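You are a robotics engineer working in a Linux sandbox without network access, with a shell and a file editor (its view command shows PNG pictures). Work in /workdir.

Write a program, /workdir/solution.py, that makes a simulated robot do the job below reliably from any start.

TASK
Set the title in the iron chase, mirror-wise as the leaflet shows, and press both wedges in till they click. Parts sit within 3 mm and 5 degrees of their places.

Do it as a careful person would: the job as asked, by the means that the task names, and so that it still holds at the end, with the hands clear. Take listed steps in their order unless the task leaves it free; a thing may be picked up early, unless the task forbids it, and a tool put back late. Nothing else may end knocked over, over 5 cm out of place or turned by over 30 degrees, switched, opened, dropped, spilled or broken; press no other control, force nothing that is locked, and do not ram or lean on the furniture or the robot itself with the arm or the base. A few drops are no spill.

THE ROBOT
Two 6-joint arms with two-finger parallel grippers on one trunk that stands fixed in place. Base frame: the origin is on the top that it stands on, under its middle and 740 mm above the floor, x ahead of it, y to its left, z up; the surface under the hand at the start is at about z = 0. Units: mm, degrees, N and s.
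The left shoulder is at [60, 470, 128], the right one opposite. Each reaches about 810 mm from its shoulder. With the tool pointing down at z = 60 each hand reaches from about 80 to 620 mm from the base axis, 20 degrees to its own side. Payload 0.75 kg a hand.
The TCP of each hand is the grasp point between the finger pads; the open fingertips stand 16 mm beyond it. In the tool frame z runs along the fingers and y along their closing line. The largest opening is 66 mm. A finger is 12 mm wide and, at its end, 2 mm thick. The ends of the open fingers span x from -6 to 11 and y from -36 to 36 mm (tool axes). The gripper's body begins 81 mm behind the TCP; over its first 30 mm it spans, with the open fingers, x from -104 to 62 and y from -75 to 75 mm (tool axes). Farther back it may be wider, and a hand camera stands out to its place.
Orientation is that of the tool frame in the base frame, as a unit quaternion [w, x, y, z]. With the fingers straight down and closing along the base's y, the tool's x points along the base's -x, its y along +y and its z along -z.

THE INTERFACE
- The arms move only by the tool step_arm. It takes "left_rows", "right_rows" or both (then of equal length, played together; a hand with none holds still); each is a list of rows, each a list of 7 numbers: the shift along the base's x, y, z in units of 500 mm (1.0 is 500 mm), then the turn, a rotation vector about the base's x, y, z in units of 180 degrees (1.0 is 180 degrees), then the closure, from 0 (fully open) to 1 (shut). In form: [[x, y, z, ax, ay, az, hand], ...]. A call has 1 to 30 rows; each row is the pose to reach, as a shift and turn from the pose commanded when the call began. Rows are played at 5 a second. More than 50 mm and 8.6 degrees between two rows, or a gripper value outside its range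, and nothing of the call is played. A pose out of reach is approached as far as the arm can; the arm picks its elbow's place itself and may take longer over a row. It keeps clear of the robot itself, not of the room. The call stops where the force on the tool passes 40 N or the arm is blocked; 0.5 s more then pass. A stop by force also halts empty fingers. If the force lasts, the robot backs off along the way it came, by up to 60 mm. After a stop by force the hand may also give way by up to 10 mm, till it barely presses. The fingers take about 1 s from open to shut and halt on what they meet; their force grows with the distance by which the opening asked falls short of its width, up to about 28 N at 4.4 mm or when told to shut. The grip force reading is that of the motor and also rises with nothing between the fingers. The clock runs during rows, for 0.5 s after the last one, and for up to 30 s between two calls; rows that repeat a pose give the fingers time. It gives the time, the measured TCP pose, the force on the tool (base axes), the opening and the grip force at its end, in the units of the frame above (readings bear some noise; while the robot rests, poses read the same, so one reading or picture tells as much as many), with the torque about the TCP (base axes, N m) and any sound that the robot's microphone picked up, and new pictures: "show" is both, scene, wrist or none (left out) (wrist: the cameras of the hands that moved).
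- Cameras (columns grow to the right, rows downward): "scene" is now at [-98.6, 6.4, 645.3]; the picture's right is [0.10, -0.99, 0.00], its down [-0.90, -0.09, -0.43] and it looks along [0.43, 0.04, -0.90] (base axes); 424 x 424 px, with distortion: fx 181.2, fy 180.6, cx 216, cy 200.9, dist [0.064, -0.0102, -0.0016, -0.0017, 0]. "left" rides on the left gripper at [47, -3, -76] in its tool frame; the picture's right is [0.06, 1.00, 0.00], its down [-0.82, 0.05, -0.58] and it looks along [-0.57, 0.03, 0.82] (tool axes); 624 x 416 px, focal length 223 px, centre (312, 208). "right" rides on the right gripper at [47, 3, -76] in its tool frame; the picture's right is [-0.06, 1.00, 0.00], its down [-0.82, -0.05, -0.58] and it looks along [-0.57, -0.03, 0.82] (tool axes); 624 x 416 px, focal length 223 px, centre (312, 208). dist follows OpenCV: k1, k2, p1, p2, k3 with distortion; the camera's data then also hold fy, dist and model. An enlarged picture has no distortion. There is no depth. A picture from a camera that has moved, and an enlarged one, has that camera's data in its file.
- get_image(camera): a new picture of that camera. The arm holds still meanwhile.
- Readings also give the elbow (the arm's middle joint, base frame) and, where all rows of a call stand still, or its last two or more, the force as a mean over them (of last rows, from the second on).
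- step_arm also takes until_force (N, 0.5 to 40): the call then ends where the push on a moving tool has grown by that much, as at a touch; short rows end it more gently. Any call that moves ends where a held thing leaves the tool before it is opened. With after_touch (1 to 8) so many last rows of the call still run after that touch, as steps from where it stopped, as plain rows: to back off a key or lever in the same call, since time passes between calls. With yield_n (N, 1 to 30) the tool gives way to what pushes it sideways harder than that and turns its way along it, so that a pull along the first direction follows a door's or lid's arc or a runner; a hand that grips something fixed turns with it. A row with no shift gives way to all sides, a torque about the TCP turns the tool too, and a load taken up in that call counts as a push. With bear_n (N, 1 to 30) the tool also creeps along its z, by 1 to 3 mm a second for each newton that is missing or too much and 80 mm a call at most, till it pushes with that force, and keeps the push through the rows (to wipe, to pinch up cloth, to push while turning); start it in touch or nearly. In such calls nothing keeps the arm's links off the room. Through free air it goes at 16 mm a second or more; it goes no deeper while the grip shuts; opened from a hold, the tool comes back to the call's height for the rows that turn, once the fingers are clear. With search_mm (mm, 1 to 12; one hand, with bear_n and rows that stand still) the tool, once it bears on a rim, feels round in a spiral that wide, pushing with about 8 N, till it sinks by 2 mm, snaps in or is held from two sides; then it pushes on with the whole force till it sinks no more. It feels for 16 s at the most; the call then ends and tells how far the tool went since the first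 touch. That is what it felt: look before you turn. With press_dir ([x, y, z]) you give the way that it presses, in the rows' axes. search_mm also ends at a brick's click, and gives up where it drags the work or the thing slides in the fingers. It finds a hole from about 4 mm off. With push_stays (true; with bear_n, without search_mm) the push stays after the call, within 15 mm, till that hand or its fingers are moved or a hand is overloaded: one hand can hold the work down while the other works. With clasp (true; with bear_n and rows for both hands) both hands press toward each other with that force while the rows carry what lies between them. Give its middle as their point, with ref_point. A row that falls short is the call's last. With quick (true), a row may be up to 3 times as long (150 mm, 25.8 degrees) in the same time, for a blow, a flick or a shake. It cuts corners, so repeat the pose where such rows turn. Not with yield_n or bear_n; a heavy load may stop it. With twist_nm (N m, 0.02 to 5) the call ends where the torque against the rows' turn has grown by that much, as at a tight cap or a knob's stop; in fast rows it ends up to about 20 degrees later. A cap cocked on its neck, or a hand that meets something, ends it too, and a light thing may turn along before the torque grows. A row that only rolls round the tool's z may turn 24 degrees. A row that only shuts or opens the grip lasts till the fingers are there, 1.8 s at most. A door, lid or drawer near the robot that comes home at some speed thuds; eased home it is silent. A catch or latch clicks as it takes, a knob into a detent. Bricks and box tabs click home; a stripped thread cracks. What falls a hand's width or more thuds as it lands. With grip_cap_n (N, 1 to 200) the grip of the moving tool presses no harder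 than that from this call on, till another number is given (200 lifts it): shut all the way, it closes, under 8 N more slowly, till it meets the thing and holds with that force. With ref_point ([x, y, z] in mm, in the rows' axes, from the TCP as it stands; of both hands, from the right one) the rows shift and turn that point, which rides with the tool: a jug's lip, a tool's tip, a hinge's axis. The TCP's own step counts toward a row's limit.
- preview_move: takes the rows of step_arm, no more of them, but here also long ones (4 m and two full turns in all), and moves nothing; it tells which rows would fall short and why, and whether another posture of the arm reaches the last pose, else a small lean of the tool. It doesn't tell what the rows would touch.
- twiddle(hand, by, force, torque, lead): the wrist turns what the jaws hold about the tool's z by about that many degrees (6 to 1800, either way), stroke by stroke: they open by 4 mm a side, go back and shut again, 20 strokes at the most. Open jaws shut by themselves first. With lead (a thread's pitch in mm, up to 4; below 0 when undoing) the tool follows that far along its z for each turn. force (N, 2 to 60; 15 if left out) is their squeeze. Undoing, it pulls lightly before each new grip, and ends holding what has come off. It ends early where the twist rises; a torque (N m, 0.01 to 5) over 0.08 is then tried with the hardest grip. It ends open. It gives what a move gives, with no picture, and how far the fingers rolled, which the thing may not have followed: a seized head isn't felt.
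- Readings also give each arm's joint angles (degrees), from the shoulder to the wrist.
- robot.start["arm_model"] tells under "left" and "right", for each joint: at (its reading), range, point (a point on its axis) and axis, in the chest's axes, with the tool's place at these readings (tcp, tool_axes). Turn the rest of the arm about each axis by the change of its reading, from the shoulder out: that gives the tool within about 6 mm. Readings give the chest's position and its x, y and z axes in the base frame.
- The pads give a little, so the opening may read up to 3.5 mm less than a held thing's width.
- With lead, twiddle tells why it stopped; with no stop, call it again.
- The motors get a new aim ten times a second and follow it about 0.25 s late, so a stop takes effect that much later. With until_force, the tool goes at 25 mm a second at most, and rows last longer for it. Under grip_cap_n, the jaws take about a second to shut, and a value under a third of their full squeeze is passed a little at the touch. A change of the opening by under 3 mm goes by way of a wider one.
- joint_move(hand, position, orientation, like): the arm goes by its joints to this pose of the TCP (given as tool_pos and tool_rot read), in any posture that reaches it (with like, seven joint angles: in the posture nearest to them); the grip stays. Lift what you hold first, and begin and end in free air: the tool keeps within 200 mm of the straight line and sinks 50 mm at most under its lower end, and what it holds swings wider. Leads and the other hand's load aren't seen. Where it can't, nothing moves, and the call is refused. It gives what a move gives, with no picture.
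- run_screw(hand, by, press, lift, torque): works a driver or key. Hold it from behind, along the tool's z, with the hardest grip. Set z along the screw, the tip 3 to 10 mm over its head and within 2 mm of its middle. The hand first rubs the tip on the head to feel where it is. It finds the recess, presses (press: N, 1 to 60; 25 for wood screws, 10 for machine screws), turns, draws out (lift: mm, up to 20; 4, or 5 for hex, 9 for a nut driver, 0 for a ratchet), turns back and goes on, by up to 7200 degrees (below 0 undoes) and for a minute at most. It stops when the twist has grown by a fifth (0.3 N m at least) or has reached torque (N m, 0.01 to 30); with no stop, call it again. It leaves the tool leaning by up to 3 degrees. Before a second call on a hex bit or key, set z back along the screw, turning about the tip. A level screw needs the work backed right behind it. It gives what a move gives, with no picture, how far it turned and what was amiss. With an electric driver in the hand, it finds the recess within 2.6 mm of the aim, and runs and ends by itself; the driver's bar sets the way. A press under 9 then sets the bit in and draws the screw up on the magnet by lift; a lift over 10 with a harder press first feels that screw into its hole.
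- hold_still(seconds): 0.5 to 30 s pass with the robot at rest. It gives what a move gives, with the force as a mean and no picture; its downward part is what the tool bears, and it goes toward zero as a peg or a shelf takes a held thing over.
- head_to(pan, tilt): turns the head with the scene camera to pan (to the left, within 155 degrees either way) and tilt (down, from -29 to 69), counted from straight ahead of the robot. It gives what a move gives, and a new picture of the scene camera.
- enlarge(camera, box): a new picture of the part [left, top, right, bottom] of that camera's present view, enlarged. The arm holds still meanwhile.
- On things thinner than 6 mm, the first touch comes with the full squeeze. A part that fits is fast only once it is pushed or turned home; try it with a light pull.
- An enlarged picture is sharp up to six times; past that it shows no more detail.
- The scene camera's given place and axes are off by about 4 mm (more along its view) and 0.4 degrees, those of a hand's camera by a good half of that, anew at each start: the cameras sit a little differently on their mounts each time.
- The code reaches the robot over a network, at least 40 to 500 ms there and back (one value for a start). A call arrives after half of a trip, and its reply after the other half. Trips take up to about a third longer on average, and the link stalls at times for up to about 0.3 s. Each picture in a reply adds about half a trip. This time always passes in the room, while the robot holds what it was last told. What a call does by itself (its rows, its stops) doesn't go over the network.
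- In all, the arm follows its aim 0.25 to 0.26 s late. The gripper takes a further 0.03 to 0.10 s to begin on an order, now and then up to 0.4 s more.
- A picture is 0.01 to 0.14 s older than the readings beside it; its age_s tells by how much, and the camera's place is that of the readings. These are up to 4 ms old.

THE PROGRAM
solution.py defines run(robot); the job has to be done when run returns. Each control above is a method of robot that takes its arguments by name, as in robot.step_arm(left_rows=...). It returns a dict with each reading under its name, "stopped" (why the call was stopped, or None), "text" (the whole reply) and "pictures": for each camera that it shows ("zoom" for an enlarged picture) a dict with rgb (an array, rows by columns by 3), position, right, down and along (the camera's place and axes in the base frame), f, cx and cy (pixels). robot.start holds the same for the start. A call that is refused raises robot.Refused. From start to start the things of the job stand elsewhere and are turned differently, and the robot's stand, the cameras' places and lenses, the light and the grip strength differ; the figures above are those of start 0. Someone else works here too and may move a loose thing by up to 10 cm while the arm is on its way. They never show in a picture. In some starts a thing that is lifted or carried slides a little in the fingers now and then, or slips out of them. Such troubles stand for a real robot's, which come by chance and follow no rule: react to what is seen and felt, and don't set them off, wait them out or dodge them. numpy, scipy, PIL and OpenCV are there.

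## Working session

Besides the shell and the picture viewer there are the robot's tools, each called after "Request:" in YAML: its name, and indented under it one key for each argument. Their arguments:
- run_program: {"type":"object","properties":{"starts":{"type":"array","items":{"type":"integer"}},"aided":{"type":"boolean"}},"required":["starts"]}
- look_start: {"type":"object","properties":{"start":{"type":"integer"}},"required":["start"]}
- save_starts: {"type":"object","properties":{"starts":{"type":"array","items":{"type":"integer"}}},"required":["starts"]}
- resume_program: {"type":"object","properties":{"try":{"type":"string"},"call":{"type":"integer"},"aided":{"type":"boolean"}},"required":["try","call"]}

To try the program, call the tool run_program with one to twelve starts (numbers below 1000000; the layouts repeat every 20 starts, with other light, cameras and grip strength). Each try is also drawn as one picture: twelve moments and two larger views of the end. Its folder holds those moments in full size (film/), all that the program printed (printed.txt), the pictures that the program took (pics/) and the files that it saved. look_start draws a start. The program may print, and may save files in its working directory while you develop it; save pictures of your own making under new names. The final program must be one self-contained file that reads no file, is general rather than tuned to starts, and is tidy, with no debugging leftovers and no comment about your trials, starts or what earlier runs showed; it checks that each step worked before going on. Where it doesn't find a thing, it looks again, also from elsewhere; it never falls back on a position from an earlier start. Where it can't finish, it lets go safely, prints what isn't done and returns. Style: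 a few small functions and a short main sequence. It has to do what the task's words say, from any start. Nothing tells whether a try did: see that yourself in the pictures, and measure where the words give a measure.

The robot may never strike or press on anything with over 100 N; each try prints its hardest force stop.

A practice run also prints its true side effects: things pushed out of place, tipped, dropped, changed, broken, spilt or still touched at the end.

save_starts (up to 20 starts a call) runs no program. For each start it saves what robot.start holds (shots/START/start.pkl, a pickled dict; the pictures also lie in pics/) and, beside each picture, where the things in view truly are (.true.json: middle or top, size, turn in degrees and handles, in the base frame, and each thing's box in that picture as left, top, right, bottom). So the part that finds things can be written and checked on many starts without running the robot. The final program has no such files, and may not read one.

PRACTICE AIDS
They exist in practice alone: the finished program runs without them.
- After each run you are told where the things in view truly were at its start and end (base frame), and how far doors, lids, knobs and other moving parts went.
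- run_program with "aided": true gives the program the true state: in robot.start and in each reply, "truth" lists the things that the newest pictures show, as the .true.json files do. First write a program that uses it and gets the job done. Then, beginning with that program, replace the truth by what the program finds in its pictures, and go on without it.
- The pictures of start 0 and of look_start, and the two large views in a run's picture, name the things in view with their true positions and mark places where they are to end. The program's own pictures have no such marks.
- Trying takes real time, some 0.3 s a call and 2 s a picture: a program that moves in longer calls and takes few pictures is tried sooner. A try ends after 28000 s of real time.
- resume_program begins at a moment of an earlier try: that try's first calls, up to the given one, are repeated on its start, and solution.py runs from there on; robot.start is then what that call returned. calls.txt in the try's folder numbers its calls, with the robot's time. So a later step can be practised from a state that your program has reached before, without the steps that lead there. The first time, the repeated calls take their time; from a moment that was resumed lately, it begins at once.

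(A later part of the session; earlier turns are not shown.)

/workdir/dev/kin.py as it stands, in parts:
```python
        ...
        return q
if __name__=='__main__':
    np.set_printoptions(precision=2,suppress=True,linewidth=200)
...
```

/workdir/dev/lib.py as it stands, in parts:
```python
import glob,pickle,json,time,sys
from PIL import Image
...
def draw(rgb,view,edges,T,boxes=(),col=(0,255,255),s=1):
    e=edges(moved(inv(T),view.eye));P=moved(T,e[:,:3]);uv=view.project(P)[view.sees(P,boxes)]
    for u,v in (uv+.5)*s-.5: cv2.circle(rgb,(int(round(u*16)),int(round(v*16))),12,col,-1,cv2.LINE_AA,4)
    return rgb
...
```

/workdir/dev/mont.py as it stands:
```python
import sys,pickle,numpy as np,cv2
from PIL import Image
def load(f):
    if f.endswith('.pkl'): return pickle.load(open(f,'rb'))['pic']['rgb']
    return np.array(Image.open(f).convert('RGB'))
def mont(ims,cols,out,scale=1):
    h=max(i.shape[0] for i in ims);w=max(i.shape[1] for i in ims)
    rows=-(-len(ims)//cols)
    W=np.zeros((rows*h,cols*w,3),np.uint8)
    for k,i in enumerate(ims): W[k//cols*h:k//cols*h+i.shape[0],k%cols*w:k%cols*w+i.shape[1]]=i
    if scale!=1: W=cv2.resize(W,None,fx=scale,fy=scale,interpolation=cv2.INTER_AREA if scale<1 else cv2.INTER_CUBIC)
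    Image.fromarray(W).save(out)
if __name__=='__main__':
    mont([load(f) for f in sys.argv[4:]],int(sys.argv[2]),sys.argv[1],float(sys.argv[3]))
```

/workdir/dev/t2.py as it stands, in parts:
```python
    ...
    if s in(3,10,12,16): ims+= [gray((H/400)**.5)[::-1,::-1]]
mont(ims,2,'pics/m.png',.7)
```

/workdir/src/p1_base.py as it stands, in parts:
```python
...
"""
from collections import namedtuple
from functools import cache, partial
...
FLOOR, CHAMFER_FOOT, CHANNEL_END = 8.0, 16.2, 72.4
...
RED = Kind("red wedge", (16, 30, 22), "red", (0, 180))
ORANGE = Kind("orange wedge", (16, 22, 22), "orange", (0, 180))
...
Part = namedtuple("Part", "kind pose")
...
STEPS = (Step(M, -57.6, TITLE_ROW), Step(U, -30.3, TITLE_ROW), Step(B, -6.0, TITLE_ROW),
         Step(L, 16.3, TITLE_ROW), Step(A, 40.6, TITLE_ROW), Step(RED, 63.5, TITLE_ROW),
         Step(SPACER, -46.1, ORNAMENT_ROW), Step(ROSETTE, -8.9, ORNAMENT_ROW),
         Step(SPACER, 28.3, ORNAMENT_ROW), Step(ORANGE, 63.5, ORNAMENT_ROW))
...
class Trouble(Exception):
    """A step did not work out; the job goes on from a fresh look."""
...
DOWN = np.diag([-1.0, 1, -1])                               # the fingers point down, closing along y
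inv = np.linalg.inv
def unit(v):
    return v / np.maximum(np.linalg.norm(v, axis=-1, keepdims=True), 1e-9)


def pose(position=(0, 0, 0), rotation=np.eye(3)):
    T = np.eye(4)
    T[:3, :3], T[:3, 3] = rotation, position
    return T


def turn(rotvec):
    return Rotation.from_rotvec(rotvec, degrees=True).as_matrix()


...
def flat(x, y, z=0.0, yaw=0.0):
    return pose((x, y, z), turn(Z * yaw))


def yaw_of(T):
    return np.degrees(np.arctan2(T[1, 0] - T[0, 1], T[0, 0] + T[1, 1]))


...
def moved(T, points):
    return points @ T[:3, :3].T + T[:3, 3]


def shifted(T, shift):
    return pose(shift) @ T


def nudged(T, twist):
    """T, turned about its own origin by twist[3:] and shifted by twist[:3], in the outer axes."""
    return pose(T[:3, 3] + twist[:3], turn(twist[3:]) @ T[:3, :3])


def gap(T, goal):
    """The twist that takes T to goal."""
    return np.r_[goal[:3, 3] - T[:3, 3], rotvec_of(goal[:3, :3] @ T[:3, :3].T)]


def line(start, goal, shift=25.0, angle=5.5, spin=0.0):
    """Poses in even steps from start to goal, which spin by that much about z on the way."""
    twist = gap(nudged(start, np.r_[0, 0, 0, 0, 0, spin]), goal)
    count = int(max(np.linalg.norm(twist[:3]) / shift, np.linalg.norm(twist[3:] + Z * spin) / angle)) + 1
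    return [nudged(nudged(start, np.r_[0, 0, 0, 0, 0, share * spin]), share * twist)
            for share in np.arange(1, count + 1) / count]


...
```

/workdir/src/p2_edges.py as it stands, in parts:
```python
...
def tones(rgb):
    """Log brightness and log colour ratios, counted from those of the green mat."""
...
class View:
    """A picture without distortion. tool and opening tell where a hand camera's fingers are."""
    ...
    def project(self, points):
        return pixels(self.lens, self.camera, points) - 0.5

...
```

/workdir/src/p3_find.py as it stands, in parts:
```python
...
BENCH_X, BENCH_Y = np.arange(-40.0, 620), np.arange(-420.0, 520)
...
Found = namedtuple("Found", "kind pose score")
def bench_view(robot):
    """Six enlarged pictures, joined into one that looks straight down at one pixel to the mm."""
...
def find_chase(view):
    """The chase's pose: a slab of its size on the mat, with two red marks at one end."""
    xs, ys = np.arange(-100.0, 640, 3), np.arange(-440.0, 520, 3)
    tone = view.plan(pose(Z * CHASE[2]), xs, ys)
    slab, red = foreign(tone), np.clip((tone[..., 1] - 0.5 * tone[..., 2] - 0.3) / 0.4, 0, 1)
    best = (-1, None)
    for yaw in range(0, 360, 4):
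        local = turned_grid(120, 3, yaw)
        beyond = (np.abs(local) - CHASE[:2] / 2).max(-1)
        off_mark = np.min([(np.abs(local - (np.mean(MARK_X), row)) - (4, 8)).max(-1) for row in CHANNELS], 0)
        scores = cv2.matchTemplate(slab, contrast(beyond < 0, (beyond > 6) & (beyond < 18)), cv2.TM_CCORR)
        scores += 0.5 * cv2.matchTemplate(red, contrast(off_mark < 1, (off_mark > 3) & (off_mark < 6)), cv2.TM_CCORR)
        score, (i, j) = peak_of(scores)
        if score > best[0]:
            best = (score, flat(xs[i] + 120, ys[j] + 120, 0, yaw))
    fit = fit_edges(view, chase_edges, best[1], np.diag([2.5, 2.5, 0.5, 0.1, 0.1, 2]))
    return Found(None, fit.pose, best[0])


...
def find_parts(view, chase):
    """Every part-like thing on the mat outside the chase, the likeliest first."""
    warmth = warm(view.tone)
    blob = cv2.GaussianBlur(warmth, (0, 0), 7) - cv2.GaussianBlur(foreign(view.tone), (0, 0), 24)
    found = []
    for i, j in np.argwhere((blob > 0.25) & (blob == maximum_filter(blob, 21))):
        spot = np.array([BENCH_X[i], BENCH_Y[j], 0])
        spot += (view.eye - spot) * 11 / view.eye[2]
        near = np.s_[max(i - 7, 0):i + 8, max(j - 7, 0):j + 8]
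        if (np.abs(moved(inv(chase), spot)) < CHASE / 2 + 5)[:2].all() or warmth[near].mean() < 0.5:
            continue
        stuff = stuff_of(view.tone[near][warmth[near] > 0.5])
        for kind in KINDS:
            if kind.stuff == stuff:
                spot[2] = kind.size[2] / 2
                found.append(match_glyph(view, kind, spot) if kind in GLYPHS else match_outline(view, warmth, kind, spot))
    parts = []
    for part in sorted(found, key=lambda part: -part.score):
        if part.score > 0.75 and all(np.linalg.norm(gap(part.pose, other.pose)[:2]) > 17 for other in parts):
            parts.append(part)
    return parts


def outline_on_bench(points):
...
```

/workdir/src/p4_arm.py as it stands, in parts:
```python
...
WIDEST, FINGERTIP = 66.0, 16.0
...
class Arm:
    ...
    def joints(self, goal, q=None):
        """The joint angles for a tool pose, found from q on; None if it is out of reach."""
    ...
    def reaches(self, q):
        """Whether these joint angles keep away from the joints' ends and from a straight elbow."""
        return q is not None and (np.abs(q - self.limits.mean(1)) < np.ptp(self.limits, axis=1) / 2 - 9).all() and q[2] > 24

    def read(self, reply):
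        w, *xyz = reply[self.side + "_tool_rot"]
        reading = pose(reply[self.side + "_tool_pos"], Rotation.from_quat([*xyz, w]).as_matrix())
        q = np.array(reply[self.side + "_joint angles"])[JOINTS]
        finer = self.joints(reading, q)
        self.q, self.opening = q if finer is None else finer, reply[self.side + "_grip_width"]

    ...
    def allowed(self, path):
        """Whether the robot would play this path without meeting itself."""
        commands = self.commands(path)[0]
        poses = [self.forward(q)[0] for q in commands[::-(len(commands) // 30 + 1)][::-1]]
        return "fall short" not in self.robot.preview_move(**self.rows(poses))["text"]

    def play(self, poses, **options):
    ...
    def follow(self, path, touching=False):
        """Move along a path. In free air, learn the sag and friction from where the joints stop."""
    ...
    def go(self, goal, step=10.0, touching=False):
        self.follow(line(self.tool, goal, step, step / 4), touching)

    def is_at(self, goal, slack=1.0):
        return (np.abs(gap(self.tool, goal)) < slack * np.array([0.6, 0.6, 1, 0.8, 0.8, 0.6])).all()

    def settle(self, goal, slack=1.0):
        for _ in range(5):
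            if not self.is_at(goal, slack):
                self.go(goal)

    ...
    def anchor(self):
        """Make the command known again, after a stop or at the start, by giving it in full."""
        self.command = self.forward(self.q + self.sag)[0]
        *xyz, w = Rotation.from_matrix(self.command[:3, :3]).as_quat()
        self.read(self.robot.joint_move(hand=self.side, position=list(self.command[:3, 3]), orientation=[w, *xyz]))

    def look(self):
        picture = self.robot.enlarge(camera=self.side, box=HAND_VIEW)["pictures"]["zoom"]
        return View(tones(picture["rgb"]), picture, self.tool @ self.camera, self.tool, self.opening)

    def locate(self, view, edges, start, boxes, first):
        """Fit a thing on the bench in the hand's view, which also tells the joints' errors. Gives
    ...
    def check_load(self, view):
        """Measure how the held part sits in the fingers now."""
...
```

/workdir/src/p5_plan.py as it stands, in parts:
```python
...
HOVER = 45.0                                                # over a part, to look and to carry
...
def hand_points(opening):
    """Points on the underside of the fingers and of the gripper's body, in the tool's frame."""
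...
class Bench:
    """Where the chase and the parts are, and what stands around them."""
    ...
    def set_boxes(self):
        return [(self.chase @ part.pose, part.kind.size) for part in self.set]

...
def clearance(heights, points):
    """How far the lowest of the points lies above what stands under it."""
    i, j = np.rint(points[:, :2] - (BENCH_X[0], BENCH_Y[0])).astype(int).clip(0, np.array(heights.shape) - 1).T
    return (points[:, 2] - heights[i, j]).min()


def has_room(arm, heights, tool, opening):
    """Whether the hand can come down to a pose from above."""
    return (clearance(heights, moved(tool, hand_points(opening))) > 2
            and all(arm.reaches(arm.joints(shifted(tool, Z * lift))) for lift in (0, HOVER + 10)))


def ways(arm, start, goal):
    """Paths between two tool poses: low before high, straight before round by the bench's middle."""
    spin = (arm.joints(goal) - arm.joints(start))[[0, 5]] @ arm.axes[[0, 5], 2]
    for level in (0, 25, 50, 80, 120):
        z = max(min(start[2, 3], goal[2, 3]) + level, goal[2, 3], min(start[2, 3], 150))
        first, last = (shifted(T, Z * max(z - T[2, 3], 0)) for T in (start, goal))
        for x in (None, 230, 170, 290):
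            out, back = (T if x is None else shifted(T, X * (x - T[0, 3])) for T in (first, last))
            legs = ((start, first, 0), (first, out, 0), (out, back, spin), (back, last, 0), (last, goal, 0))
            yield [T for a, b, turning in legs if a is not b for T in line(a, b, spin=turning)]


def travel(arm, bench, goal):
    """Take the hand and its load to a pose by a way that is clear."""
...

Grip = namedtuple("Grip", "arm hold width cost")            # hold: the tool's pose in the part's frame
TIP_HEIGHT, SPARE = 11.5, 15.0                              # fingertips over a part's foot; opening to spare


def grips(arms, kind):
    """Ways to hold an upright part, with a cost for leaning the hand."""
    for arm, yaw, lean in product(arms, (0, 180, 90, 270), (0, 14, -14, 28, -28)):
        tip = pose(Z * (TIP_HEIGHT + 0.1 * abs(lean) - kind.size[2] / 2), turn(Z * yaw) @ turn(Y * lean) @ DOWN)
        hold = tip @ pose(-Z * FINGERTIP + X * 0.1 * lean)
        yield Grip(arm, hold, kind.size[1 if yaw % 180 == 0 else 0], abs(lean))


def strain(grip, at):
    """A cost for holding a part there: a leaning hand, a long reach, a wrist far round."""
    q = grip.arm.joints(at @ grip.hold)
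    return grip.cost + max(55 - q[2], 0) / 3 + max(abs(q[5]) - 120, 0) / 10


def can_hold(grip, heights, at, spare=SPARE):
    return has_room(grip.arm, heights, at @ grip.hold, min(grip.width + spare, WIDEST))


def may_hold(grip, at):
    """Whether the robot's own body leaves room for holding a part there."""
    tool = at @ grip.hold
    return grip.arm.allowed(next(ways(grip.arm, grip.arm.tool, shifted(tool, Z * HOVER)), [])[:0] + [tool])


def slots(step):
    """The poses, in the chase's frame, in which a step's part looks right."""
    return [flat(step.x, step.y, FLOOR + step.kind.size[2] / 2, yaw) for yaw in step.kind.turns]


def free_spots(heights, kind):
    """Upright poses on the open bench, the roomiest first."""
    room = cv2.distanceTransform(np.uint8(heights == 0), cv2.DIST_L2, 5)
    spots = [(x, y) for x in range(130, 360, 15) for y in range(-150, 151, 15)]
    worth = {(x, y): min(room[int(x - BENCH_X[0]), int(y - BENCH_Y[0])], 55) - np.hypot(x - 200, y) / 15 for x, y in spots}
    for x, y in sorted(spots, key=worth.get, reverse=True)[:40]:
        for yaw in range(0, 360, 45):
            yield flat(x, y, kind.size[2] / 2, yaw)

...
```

```bash
cd /workdir && python3 - <<'EOF'
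s=open('src/p5_plan.py').read()
a=s.index('Grip = namedtuple')
s=s[:a]+'''TIP_HEIGHT, SPARE = 11.5, 15.0                              # fingertips over a part's foot; opening to spare
Grip = namedtuple("Grip", "arm kind yaw lean")              # the hand's yaw and lean on an upright part


def hold_of(grip):
    """The tool's pose in the part's frame."""
    height = TIP_HEIGHT + 0.1 * abs(grip.lean) - grip.kind.size[2] / 2
    return pose(Z * height, turn(Z * grip.yaw) @ turn(Y * grip.lean) @ DOWN) @ pose(-Z * FINGERTIP - X * 0.1 * grip.lean)


def width_of(grip):
    return grip.kind.size[1 if grip.yaw % 180 == 0 else 0]


def strain(grip, at):
    """A cost for holding a part there: a leaning hand, a long reach, a wrist far round."""
    q = grip.arm.joints(at @ hold_of(grip))
    return abs(grip.lean) + max(55 - q[2], 0) / 3 + max(abs(q[5]) - 120, 0) / 10


def can_hold(grip, heights, at, spare=SPARE):
    """Whether the arm reaches a part there, and the things around leave the hand room."""
    tool, arm = at @ hold_of(grip), grip.arm
    return (clearance(heights, moved(tool, hand_points(min(width_of(grip) + spare, WIDEST)))) > 2
            and all(arm.reaches(arm.joints(shifted(tool, Z * lift))) for lift in (0, HOVER + 10)))


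def may_hold(grip, at):
    """Whether the robot's own body leaves the hand room at a part there."""
    tool = shifted(at @ hold_of(grip), -5 * unit(at[:3, 3]))
    way = next(ways(grip.arm, grip.arm.tool, shifted(tool, Z * HOVER), levels=[80], middles=[230]))
    return grip.arm.allowed(way + [tool])


def slots(step):
    """The poses, in the chase's frame, in which a step's part looks right."""
    return [flat(step.x, step.y, FLOOR + step.kind.size[2] / 2, yaw) for yaw in step.kind.turns]


def free_spots(heights, kind):
    """Upright poses on the open bench, roomy ones near its middle first."""
    room = cv2.distanceTransform(np.uint8(heights == 0), cv2.DIST_L2, 5)
    spots = {(x, y): room[int(x - BENCH_X[0]), int(y - BENCH_Y[0])] for x in range(120, 380, 20) for y in range(-200, 201, 20)}
    for x, y in sorted(spots, key=lambda spot: np.hypot(spot[0] - 200, spot[1]) / 8 - min(spots[spot], 50)):
        if spots[x, y] > max(kind.size) / 2 + 14:
            yield from (flat(x, y, kind.size[2] / 2, yaw) for yaw in range(0, 360, 45))


def plan(arms, bench, part, step, failed):
    """How to move a part: (grip, slot, None), or (grip, None, spot) where it has to be put down
    on a spot from which another grip takes it to its slot. failed counts grips that went wrong."""
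    heights = bench.heights()
    grips = [Grip(*way) for way in product(arms, [part.kind], (0, 180, 90, 270), (0, 14, -14, 28, -28))]
    takes = {grip: strain(grip, part.pose) + 15 * failed[grip] for grip in grips if can_hold(grip, heights, part.pose)}
    sets = [(strain(grip, bench.chase @ slot), grip, slot) for grip, slot in product(grips, slots(step))
            if abs((slot @ hold_of(grip))[1, 1]) > 0.9 and can_hold(grip, bench.standing, bench.chase @ slot, 8)]
    sets.sort(key=lambda way: way[0] + takes.get(way[1], 0))
    for cost, grip, slot in sets:
        if cost + takes.get(grip, 99) < 55 and may_hold(grip, part.pose) and may_hold(grip, bench.chase @ slot):
            return grip, slot, None
    sets.sort(key=lambda way: way[0] + 15 * failed[way[1]])
    second = next((grip for _, grip, slot in sets if may_hold(grip, bench.chase @ slot)), None)
    for first in (grip for grip in sorted(takes, key=takes.get) if second and may_hold(grip, part.pose)):
        for spot in free_spots(heights, part.kind):
            if all(can_hold(grip, heights, spot) and strain(grip, spot) < abs(grip.lean) + 5 for grip in (first, second)):
                if may_hold(first, spot) and may_hold(second, spot):
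                    return first, None, spot
    raise Trouble(f"no way to bring the {part.kind.name} to its place")


'''
a=s.index('def has_room');b=s.index('def ways')
s=s[:a]+s[b:]
s=s.replace("def ways(arm, start, goal):","def ways(arm, start, goal, levels=(0, 25, 50, 80, 120), middles=(None, 230, 170, 290)):").replace("for level in (0, 25, 50, 80, 120):","for level in levels:").replace("for x in (None, 230, 170, 290):","for x in middles:")
s=s.replace("for a, b, turning in legs if a is not b for","for a, b, turning in legs if turning or not np.allclose(a, b) for")
open('src/p5_plan.py','w').write(s)
s=open('src/p4_arm.py').read()
s=s.replace("q[2] > 24","q[2] > 28")
open('src/p4_arm.py','w').write(s)
s=open('src/p3_find.py').read()
s=s.replace("    return Found(None, fit.pose, best[0])\n","    if best[0] < 0.9:\n        raise Trouble(\"the chase is not seen\")\n    return flat(*fit.pose[:2, 3], 0, yaw_of(fit.pose))\n")
s=s.replace('''    return parts

''','''    return [Part(part.kind, part.pose) for part in parts]

''')
open('src/p3_find.py','w').write(s)
s=open('src/p1_base.py').read()
s=s.replace("from collections import namedtuple","from collections import Counter, namedtuple")
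open('src/p1_base.py','w').write(s)
EOF
cat > src/p6_job.py <<'EOF'
# ---------------------------------------------------------------------------------------------
# The steps

def park_pose(arm):
    return pose((270, np.sign(arm.pivots[0, 1]) * 480, 240), DOWN)


def park(arm, bench):
    if not arm.is_at(park_pose(arm), 30):
        travel(arm, bench, park_pose(arm))


def see_part(arm, bench, part, first):
    """Where a loose part is, by the hand's camera."""
    found = arm.locate(arm.look(), partial(part_edges, part.kind), part.pose, bench.boxes(), first)
    if found is None:
        raise Trouble(f"the {part.kind.name} is not where it was")
    return Part(part.kind, flat(*found[:3, 3], yaw_of(found)))


def see_chase(arm, bench, first):
    """Measure the chase, and the part in the fingers, by the hand's camera."""
    view, boxes = arm.look(), bench.set_boxes()
    if arm.load:
        arm.check_load(view)
        boxes.append((view.tool @ arm.load.pose, arm.load.kind.size))
    start = flat(*bench.chase[:2, 3], 0, yaw_of(bench.chase)) if first else bench.chase
    found = arm.locate(view, chase_edges, start, boxes, first)
    if found is None:
        raise Trouble("the chase is not where it was")
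    bench.chase = found
    return view


def pick(bench, part, grip):
    arm, hold = grip.arm, hold_of(grip)
    arm.grip(min(width_of(grip) + SPARE, WIDEST))
    bench.loose.append(part)
    travel(arm, bench, shifted(part.pose @ hold, Z * HOVER))
    bench.loose.pop()
    part = see_part(arm, bench, part, first=True)
    arm.settle(shifted(part.pose @ hold, Z * 22), slack=2.5)
    arm.go(part.pose @ hold)
    part = see_part(arm, bench, part, first=False)
    arm.settle(part.pose @ hold, slack=1.5)
    arm.grip(0)
    if abs(arm.opening - width_of(grip) + 1) > 3:
        raise Trouble(f"the fingers missed the {part.kind.name}")
    held = inv(arm.tool) @ part.pose
    arm.load = Part(part.kind, nudged(held, gap(held, inv(hold)) * (0, 0, 0, 1, 0, 1)))
    arm.go(shifted(part.pose @ hold, Z * HOVER))
    arm.check_load(arm.look())


def let_go(arm):
    """Open the fingers a little and rise; gives the part that was held, where it now stands."""
    part = Part(arm.load.kind, arm.tool @ arm.load.pose)
    arm.grip(arm.opening + 9)
    arm.load = None
    arm.go(shifted(arm.tool, Z * 35))
    return part


def put_down(arm, bench, spot):
    travel(arm, bench, shifted(spot, Z * HOVER) @ inv(arm.load.pose))
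    arm.check_load(arm.look())
    arm.go(shifted(spot, -Z * 5) @ inv(arm.load.pose), touching=True)
    kind, T = let_go(arm)
    bench.loose.append(Part(kind, flat(*T[:2, 3], spot[2, 3], yaw_of(T))))


def insert(arm, bench, slot):
    """Lower the held part past its neighbour, line it up just over the channel, and set it in."""
    def aim(aside, up):
        return bench.chase @ shifted(slot, (aside, 0, up)) @ inv(arm.load.pose)

    travel(arm, bench, aim(3, HOVER))
    see_chase(arm, bench, first=True)
    arm.settle(aim(3, 29), slack=1.5)
    arm.go(aim(3, 13), step=6)
    for _ in range(4):
        see_chase(arm, bench, first=False)
        if arm.is_at(aim(0.4, 13), slack=1.4):
            break
        arm.settle(aim(0.4, 13))
    arm.go(aim(0, -4), step=4, touching=True)
    see_chase(arm, bench, first=False)
    kind, T = let_go(arm)
    bench.set.append(Part(kind, inv(bench.chase) @ T))


def set_part(arms, bench, step, failed):
    """Bring a step's part into its slot, by way of a spot on the bench if need be."""
    for _ in range(3):
        parts = [part for part in bench.loose if part.kind == step.kind]
        if not parts:
            raise Trouble(f"the {step.kind.name} is not seen")
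        part = parts[-1]
        bench.loose = [other for other in bench.loose if other is not part]
        grip, slot, spot = plan(arms, bench, part, step, failed)
        for other in arms:
            if other is not grip.arm:
                park(other, bench)
        pick(bench, part, grip)
        if spot is None:
            insert(grip.arm, bench, slot)
            return grip.arm
        put_down(grip.arm, bench, spot)


def press(arm, bench, step):
    arm.grip(0)
    top = bench.chase @ bench.set[-1].pose
    goal = pose(top[:3, 3] + Z * (11 + 16), arm.tool[:3, :3])
    arm.settle(shifted(goal, Z * 4))
    for force in (5, 10, 15, 20, 25, 30):
        reply = arm.play([arm.command] * 5, bear_n=force)
        print(force, (inv(bench.chase) @ arm.tool)[:3, 3].round(1), reply["text"])
        if "click" in reply["text"]:
            break
    arm.play([shifted(arm.command, Z * 60)])
    arm.anchor()


def run(robot):
    arms = [Arm(robot, side) for side in ("left", "right")]
    for arm in arms:
        arm.anchor()
        arm.follow(line(arm.tool, park_pose(arm)))
    bench, failed = Bench(bench_view(robot)), Counter()
    for step in STEPS:
        arm = set_part(arms, bench, step, failed)
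        if step.kind in (RED, ORANGE):
            press(arm, bench, step)
    for arm in arms:
        park(arm, bench)
EOF
cat > dev/hooks.py <<'EOF'


# ---- development hooks (not part of the final program) ----
import pickle as _pk, time as _tm, traceback as _tb
np.set_printoptions(precision=1, suppress=True, linewidth=220)
_LOG = open("log.txt", "w"); _S = dict(n=0, t=0, pic=None, truth=None, surveys=0)
def _log(*a): print("%6.1f" % _S["t"], *a, file=_LOG, flush=True)
_print = print
def print(*a, **k):
    if "file" in k: return _print(*a, **k)
    _log("PRINT", *a); _print(*[str(x)[:160] for x in a])
class _Spy:
    def __init__(s, r): s._r = r; s.start = r.start; s.Refused = r.Refused; s.calls = 0; s.tiles = []
    def __getattr__(s, name):
        def call(**k):
            r = getattr(s._r, name)(**k); s.calls += name != "preview_move"
            _S["t"] = r.get("t", _S["t"]); _S["calls"] = s.calls
            if r.get("truth"): _S["truth"] = r["truth"]
            extra = {a: b for a, b in r.items() if not a.startswith(("left_", "right_", "chest", "head")) and a not in ("t", "text", "pictures", "truth", "stopped")}
            if name != "preview_move" and (extra or r["stopped"]): _log("REPLY", name, r["stopped"], extra)
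            if name == "preview_move" and "short" in r["text"]: _log("preview", r["text"][:130])
            if name == "head_to": s.tiles = []; s.wide = r["pictures"]["scene"]
            if name == "enlarge":
                _S["pic"] = r["pictures"]["zoom"]
                if k["camera"] == "scene":
                    s.tiles.append(_S["pic"])
                    if len(s.tiles) == 6:
                        _pk.dump(dict(tiles=s.tiles, wide=s.wide), open("survey%d.pkl" % _S["surveys"], "wb")); _S["surveys"] += 1
            return r
        return call
_fit = fit_edges
def fit_edges(view, edges, start, freedom, boxes=()):
    f = _fit(view, edges, start, freedom, boxes)
    if view.tool is not None:
        kind = getattr(edges, "args", [None])[0]; _S["n"] += 1
        _log("  fit", _S["n"], kind.name if kind else "chase", "held" if len(freedom) == 6 else "", "sup %.2f" % f.support, "doubt", f.doubt, "chg", gap(start, f.pose))
        _pk.dump(dict(jpg=cv2.imencode(".jpg", _S["pic"]["rgb"], [1, 95])[1], lens={a: _S["pic"][a] for a in ("f", "cx", "cy")}, camera=view.camera, tool=view.tool, opening=view.opening,
                      kind=kind and kind.name, start=start, freedom=freedom, boxes=list(boxes), pose=f.pose, support=f.support), open("fit%03d.pkl" % _S["n"], "wb"))
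    return f
_follow = Arm.follow
def _follow2(self, path, touching=False, **k):
    r = _follow(self, path, touching, **k)
    _log("  move", self.side, "n", len(path), "to", path[-1][:3, 3], "miss", gap(path[-1], self.tool), "touch" if touching else "", "sag", self.sag[1:3].round(2).tolist(), "fr", self.friction[:3].round(2).tolist(), "w", self.opening)
    return r
Arm.follow = _follow2
def _wrap(name, show):
    f = globals()[name]
    def g(*a, **k):
        t = _tm.process_time(); r = f(*a, **k); _log(name.upper(), "call", _S.get("calls"), "cpu %.1f" % (_tm.process_time() - t), show(r, *a)); return r
    globals()[name] = g
_wrap("plan", lambda r, *a: (r[0].kind.name, r[0].arm.side, r[0].yaw, r[0].lean, "direct" if r[2] is None else r[2][:2, 3]))
_wrap("pick", lambda r, b, p, g: ("held", gap(inv(hold_of(g)), g.arm.load.pose), "err", g.arm.error))
_wrap("insert", lambda r, arm, b, slot: ("off slot", gap(slot, b.set[-1].pose), "err", arm.error))
_run = run
def run(robot):
    try: _run(_Spy(robot))
    except Exception: _log(_tb.format_exc()); _print(_tb.format_exc()[-500:])
EOF
cat > build.sh <<'EOF'
#!/bin/bash
cd /workdir
if [ "$1" = final ]; then cat src/p*.py > solution.py; else cat src/p*.py dev/hooks.py > solution.py; fi
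python3 -m py_compile solution.py && wc -l solution.py
EOF
chmod +x build.sh; ./build.sh
```

```text
1010 solution.py
```

Request:
run_program:
  starts: [0]
  aided: true

```text
start 0: the program ran to its end; ended at 70 s after 42 calls; force stops 0; side effects: type m is still touched; picture: runs/010_start0/film.png
truly, at the start (base frame, mm): iron chase middle [301.0, 1.0, 9.0], turned -178.0 degrees; letter m type middle [206.0, -116.0, 12.0], turned 74.0 degrees; letter u type middle [103.0, 127.0, 12.0], turned -96.0 degrees; letter b type middle [405.0, -217.0, 12.0], turned -53.0 degrees; letter l type middle [172.0, 89.0, 12.0], turned -72.0 degrees; letter a type middle [311.0, 399.0, 12.0], turned -150.0 degrees; rosette type middle [148.0, 17.0, 12.0], turned -90.0 degrees; wooden spacer middle [321.0, 187.0, 10.0], turned -51.0 degrees; wooden spacer middle [284.0, -178.0, 10.0], turned -70.0 degrees; red wedge middle [291.0, 125.0, 11.0], turned 5.0 degrees; orange wedge middle [464.0, 316.0, 11.0], turned 173.0 degrees; title leaflet middle [476.0, 41.0, 147.0], turned -90.0 degrees; green handle middle [375.0, -275.0, 45.0], turned -90.0 degrees; red handle middle [305.0, -275.0, 45.0], turned -90.0 degrees; blue handle middle [235.0, -275.0, 45.0], turned -90.0 degrees; white handle middle [335.0, -340.0, 45.0], turned -90.0 degrees
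truly, at the end (base frame, mm): iron chase middle [301.0, 1.0, 9.0], turned -178.0 degrees; letter m type middle [360.0, -21.0, 31.0], turned -178.0 degrees; letter u type middle [103.0, 127.0, 12.0], turned -96.0 degrees; letter b type middle [405.0, -217.0, 12.0], turned -53.0 degrees; letter l type middle [172.0, 89.0, 12.0], turned -72.0 degrees; letter a type middle [311.0, 399.0, 12.0], turned -150.0 degrees; rosette type middle [148.0, 17.0, 12.0], turned -90.0 degrees; wooden spacer middle [321.0, 187.0, 10.0], turned -51.0 degrees; wooden spacer middle [284.0, -178.0, 10.0], turned -70.0 degrees; red wedge middle [291.0, 125.0, 11.0], turned 5.0 degrees; orange wedge middle [464.0, 316.0, 11.0], turned 173.0 degrees; title leaflet middle [476.0, 41.0, 147.0], turned -90.0 degrees; iron tool stand middle [310.0, -520.0, 17.0], turned -90.0 degrees; ferrule middle [225.0, -465.0, 7.0], turned -90.0 degrees; ferrule middle [225.0, -520.0, 7.0], turned -90.0 degrees; tool leaflet middle [481.0, -520.0, 147.0], turned -90.0 degrees
^^
  File "solution.py", line 1002, in g
    t = _tm.process_time(); r = f(*a, **k); _log(name.upper(), "call", _S.get("calls"), "cpu %.1f" % (_tm.process_time() - t), show(r, *a)); return r
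                                ~^^^^^^^^^
  File "solution.py", line 899, in insert
    see_chase(arm, bench, first=False)
    ~~~~~~~~~^^^^^^^^^^^^^^^^^^^^^^^^^
  File "solution.py", line 847, in see_chase
    raise Trouble("the chase is not where it was")
<run_path>.Trouble: the chase is not where it was
```

```bash
cd /workdir && cat > dev/fv.py <<'EOF'
"""fv.py rundir n n n...: draw logged fits (refit with -r)"""
from lib import *
def loadfit(f):
    d=pickle.load(open(f,'rb'));d['rgb']=cv2.imdecode(d['jpg'],1)
    d['view']=View(tones(d['rgb']),d['lens'],d['camera'],d['tool'],d['opening'])
    k=[k for k in KINDS if k.name==d['kind']];d['k']=k[0] if k else None
    d['edges']=partial(part_edges,k[0]) if k else chase_edges
    return d
if __name__=='__main__':
    a=sys.argv[1:];re='-r' in a;raw='-n' in a;a=[x for x in a if x[0]!='-'];ims=[]
    for n in a[1:]:
        d=loadfit(f'runs/{a[0]}/fit{int(n):03d}.pkl');T=d['pose'];sup=d['support']
        if re: f=fit_edges(d['view'],d['edges'],d['start'],d['freedom'],d['boxes']);T=f.pose;sup=f.support;print(n,sup,f.doubt,gap(d['start'],T))
        im=((d['rgb']/255.)**.7*255).astype(np.uint8)
        if not raw: draw(im,d['view'],d['edges'],T,d['boxes'])
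        cv2.putText(im,'%s %.2f'%(n,sup),(5,20),0,.6,(255,255,0),2);ims.append(im)
    mont(ims,2 if len(ims)<5 else 3,'pics/m.png',1 if len(ims)<5 else .8)
EOF
grep -v '^ *File\|^    ' runs/010_start0/log.txt | cut -c1-200 | head -50; python3 dev/fv.py 010_start0 1 2 3 5 6 7
```

```text
   4.4 REPLY step_arm None {"left joints allow a turn about the tool's z of": [170.0, -170.0]}
   4.4   move left n 11 to [270. 480. 240.] miss [-4.4 -1.4  4.7  0.1 -1.  -0. ]  sag [-0.5, -0.63] fr [0.17, 0.7, 0.45] w 66.4
  10.4 REPLY step_arm None {"right joints allow a turn about the tool's z of": [170.0, -170.0]}
  10.4   move right n 18 to [ 270. -480.  240.] miss [-1.2  1.1  3.3  0.1 -1.  -0. ]  sag [-0.5, -0.49] fr [0.17, 0.7, 0.45] w 65.8
  11.9 REPLY enlarge None {'4.71 times; it has an f, cx and cy of its own': ''}
  11.9 REPLY enlarge None {'4.69 times; it has an f, cx and cy of its own': ''}
  11.9 REPLY enlarge None {'4.68 times; it has an f, cx and cy of its own': ''}
  11.9 REPLY enlarge None {'4.72 times; it has an f, cx and cy of its own': ''}
  11.9 REPLY enlarge None {'4.70 times; it has an f, cx and cy of its own': ''}
  11.9 REPLY enlarge None {'4.69 times; it has an f, cx and cy of its own': ''}
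  11.9 preview right hand would fall short: row 19, 20, 21, 22, 23, 24 (row 19: joint 6 at its end (1 is at the shoulder); short by 4.0 mm and 69
  11.9 PLAN call 11 cpu 1.0 ('letter M', 'left', 180, -14, 'direct')
  27.3 REPLY step_arm None {"left joints allow a turn about the tool's z of": [170.0, -170.0]}
  32.9 REPLY step_arm None {"left joints allow a turn about the tool's z of": [150.0, -190.0]}
  35.7 REPLY step_arm None {"left joints allow a turn about the tool's z of": [140.0, -200.0]}
  35.7   move left n 28 to [ 211.1 -106.    73.1] miss [ 2.7  1.2 -8.9  0.4  0.3 -0.1]  sag [-1.1, -1.13] fr [0.17, 0.7, 0.45] w 45.0
  35.7 REPLY enlarge None {'1.52 times; it has an f, cx and cy of its own': ''}
  35.7   fit 1 letter M  sup 0.60 doubt [0.3 0.1 0.4] chg [-7.1 -5.7  6.1 -1.6  2.6  5.2]
  38.3 REPLY step_arm None {"left joints allow a turn about the tool's z of": [140.0, -200.0]}
  38.3   move left n 3 to [ 210.1 -104.5   49.9] miss [ 1.6  1.2 -1.9  0.3 -0.1 -0. ]  sag [-1.21, -1.16] fr [0.2, 0.74, 0.44] w 45.0
  39.7 REPLY step_arm None {"left joints allow a turn about the tool's z of": [140.0, -200.0]}
  39.7   move left n 1 to [ 210.1 -104.5   49.9] miss [ 0.2 -0.1  0.6  0.2 -0.   0. ]  sag [-1.33, -1.16] fr [0.19, 0.84, 0.44] w 45.0
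  41.4 REPLY step_arm None {"left joints allow a turn about the tool's z of": [140.0, -200.0]}
  41.4   move left n 3 to [ 210.1 -104.5   27.9] miss [-0.8 -2.6  3.  -0.5  0.2  0. ]  sag [-1.37, -0.75] fr [0.19, 0.82, 0.63] w 45.0
  41.4 REPLY enlarge None {'1.52 times; it has an f, cx and cy of its own': ''}
  41.4   fit 2 letter M  sup 0.58 doubt [0.2 0.1 0.2] chg [-0.1  0.7  1.9  0.   0.1  0. ]
  43.6 REPLY step_arm None {"left joints allow a turn about the tool's z of": [140.0, -200.0]}
  43.6   move left n 1 to [ 210.  -104.    28.1] miss [-0.2 -0.4 -1.1 -0.  -0.1 -0. ]  sag [-1.43, -0.76] fr [0.22, 0.87, 0.63] w 45.0
  45.3 REPLY step_arm None {"left joints allow a turn about the tool's z of": [140.0, -200.0]}
  47.5 REPLY step_arm None {"left joints allow a turn about the tool's z of": [140.0, -200.0]}
  47.5   move left n 5 to [ 210.  -104.    73.1] miss [ 0.6  0.4 -1.4  0.1 -0.2  0.3]  sag [-1.47, -0.91] fr [0.22, 0.88, 0.65] w 29.5
  47.5 REPLY enlarge None {'1.52 times; it has an f, cx and cy of its own': ''}
  47.5   fit 3 letter M held sup 0.53 doubt [0.3 0.1 0.2] chg [-1.1  0.1 -1.7 -0.8  0.2  0.2]
  47.5   fit 4 letter M held sup 0.72 doubt [0.3 0.1 0.2] chg [-1.1 -0.7 -1.3  9.2 -1.9  0.3]
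  47.5 PICK call 23 cpu 1.1 ('held', array([-2.1, -1.6,  0.7,  0.1,  9.3, -0.3]), 'err', array([ 0.1,  0.5,  0.1, -2.2,  0.5, -3.7]))
  53.8 REPLY step_arm None {"left joints allow a turn about the tool's z of": [240.0, -100.0]}
  55.2 REPLY step_arm None {"left joints allow a turn about the tool's z of": [250.0, -90.0]}
  55.2   move left n 21 to [349.3 -16.1  79.9] miss [-0.6 -1.   0.7 -0.2 -0.1 -0.3]  sag [-1.34, -1.02] fr [0.22, 0.88, 0.65] w 29.5
  55.2 REPLY enlarge None {'1.52 times; it has an f, cx and cy of its own': ''}
  55.2   fit 5 letter M held sup 0.59 doubt [0.3 0.1 0.2] chg [-0.  -0.  -0.1 -0.1  0.1  0.1]
  55.2   fit 6 chase  sup 0.77 doubt [0.3 0.1 0.3] chg [-2.4 -3.1 -2.4 -0.4  0.7  2.8]
  58.0 REPLY step_arm None {"left joints allow a turn about the tool's z of": [250.0, -90.0]}
  58.0   move left n 2 to [350.7 -16.1  63.8] miss [-1.1  1.5 -3.7  0.2  0.6  0.1]  sag [-1.4, -1.29] fr [0.19, 0.85, 0.52] w 29.5
  59.3 REPLY step_arm None {"left joints allow a turn about the tool's z of": [250.0, -90.0]}
  59.3   move left n 1 to [350.7 -16.1  63.8] miss [ 0.6 -0.5  1.  -0.1 -0.2  0.2]  sag [-1.45, -1.13] fr [0.18, 0.88, 0.38] w 29.5
  61.1 REPLY step_arm None {"left joints allow a turn about the tool's z of": [250.0, -90.0]}
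  61.1   move left n 3 to [350.7 -16.1  47.8] miss [ 1.1 -1.6  1.7 -0.  -0.3 -0.1]  sag [-1.59, -0.77] fr [0.18, 0.79, 0.62] w 29.5
  61.1 REPLY enlarge None {'1.52 times; it has an f, cx and cy of its own': ''}
  61.1   fit 7 letter M held sup 0.71 doubt [0.2 0.1 0.2] chg [-0.7  0.  -0.   0.1 -1.8  0. ]
  61.1   fit 8 chase  sup 0.59 doubt [0.4 0.1 0.2] chg [-0.1 -0.5  0.1 -0.1 -0.  -0.1]
```

View /workdir/pics/m.png

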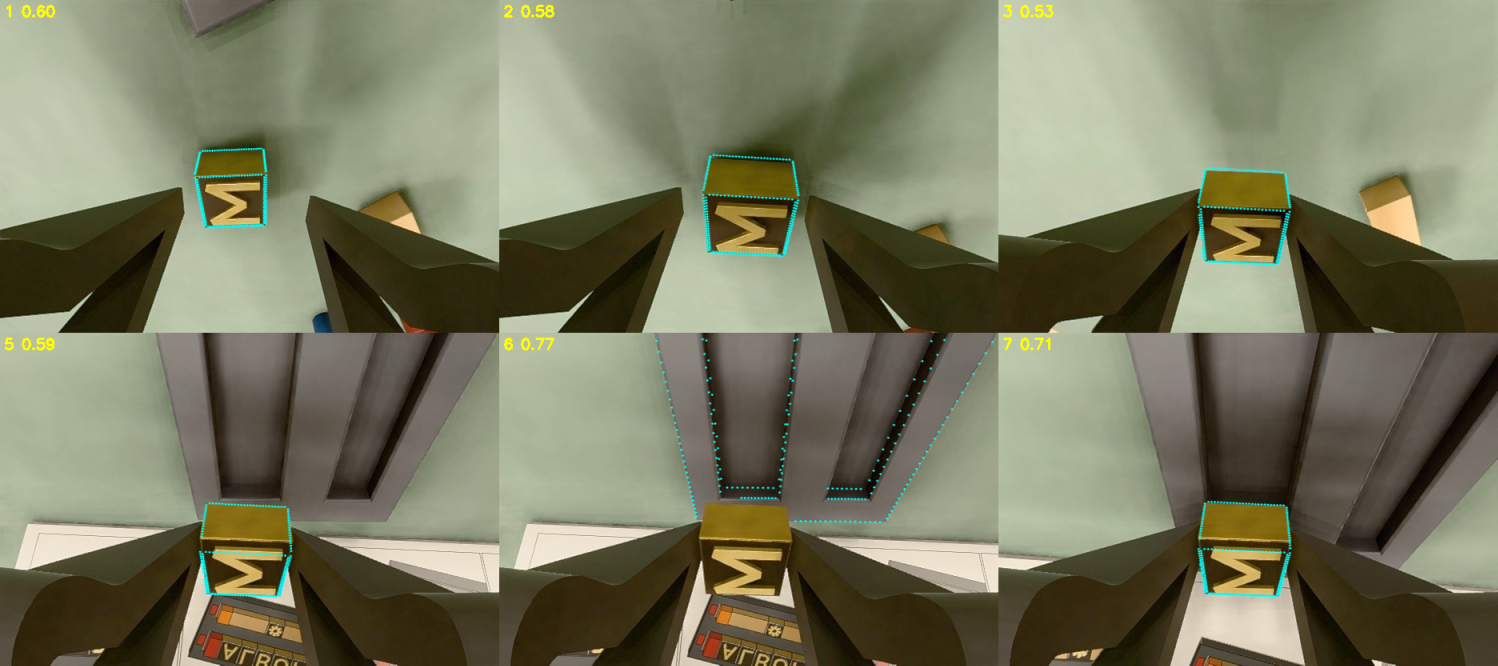

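```bash
cd /workdir && cat > dev/z1.py <<'EOF'
from fv import *
ims=[]
for n in (1,2,3,7):
    d=loadfit(f'runs/010_start0/fit{n:03d}.pkl');c=d['view'].project(d['pose'][:3,3]).astype(int)
    im=cv2.resize(((d['rgb']/255.)**.7*255).astype(np.uint8),None,fx=4,fy=4,interpolation=cv2.INTER_CUBIC)
    crop=lambda im:im[4*c[1]-290:4*c[1]+290,4*c[0]-290:4*c[0]+290].copy()
    ims.append(crop(draw(im,d['view'],d['edges'],d['pose'],d['boxes'],s=4)))
for k in 'BU':
    im=load(f'runs/007_start7/{k}4.pkl');ims.append(cv2.resize(((im[126:416,175:465]/255.)**.7*255).astype(np.uint8),None,fx=2,fy=2,interpolation=cv2.INTER_CUBIC))
mont(ims,3,'pics/m.png')
EOF
cd dev && sed -i 's#^import glob#import os;os.chdir("/workdir")\nimport glob#' lib.py && python3 z1.py
```

```text
(no output)
```

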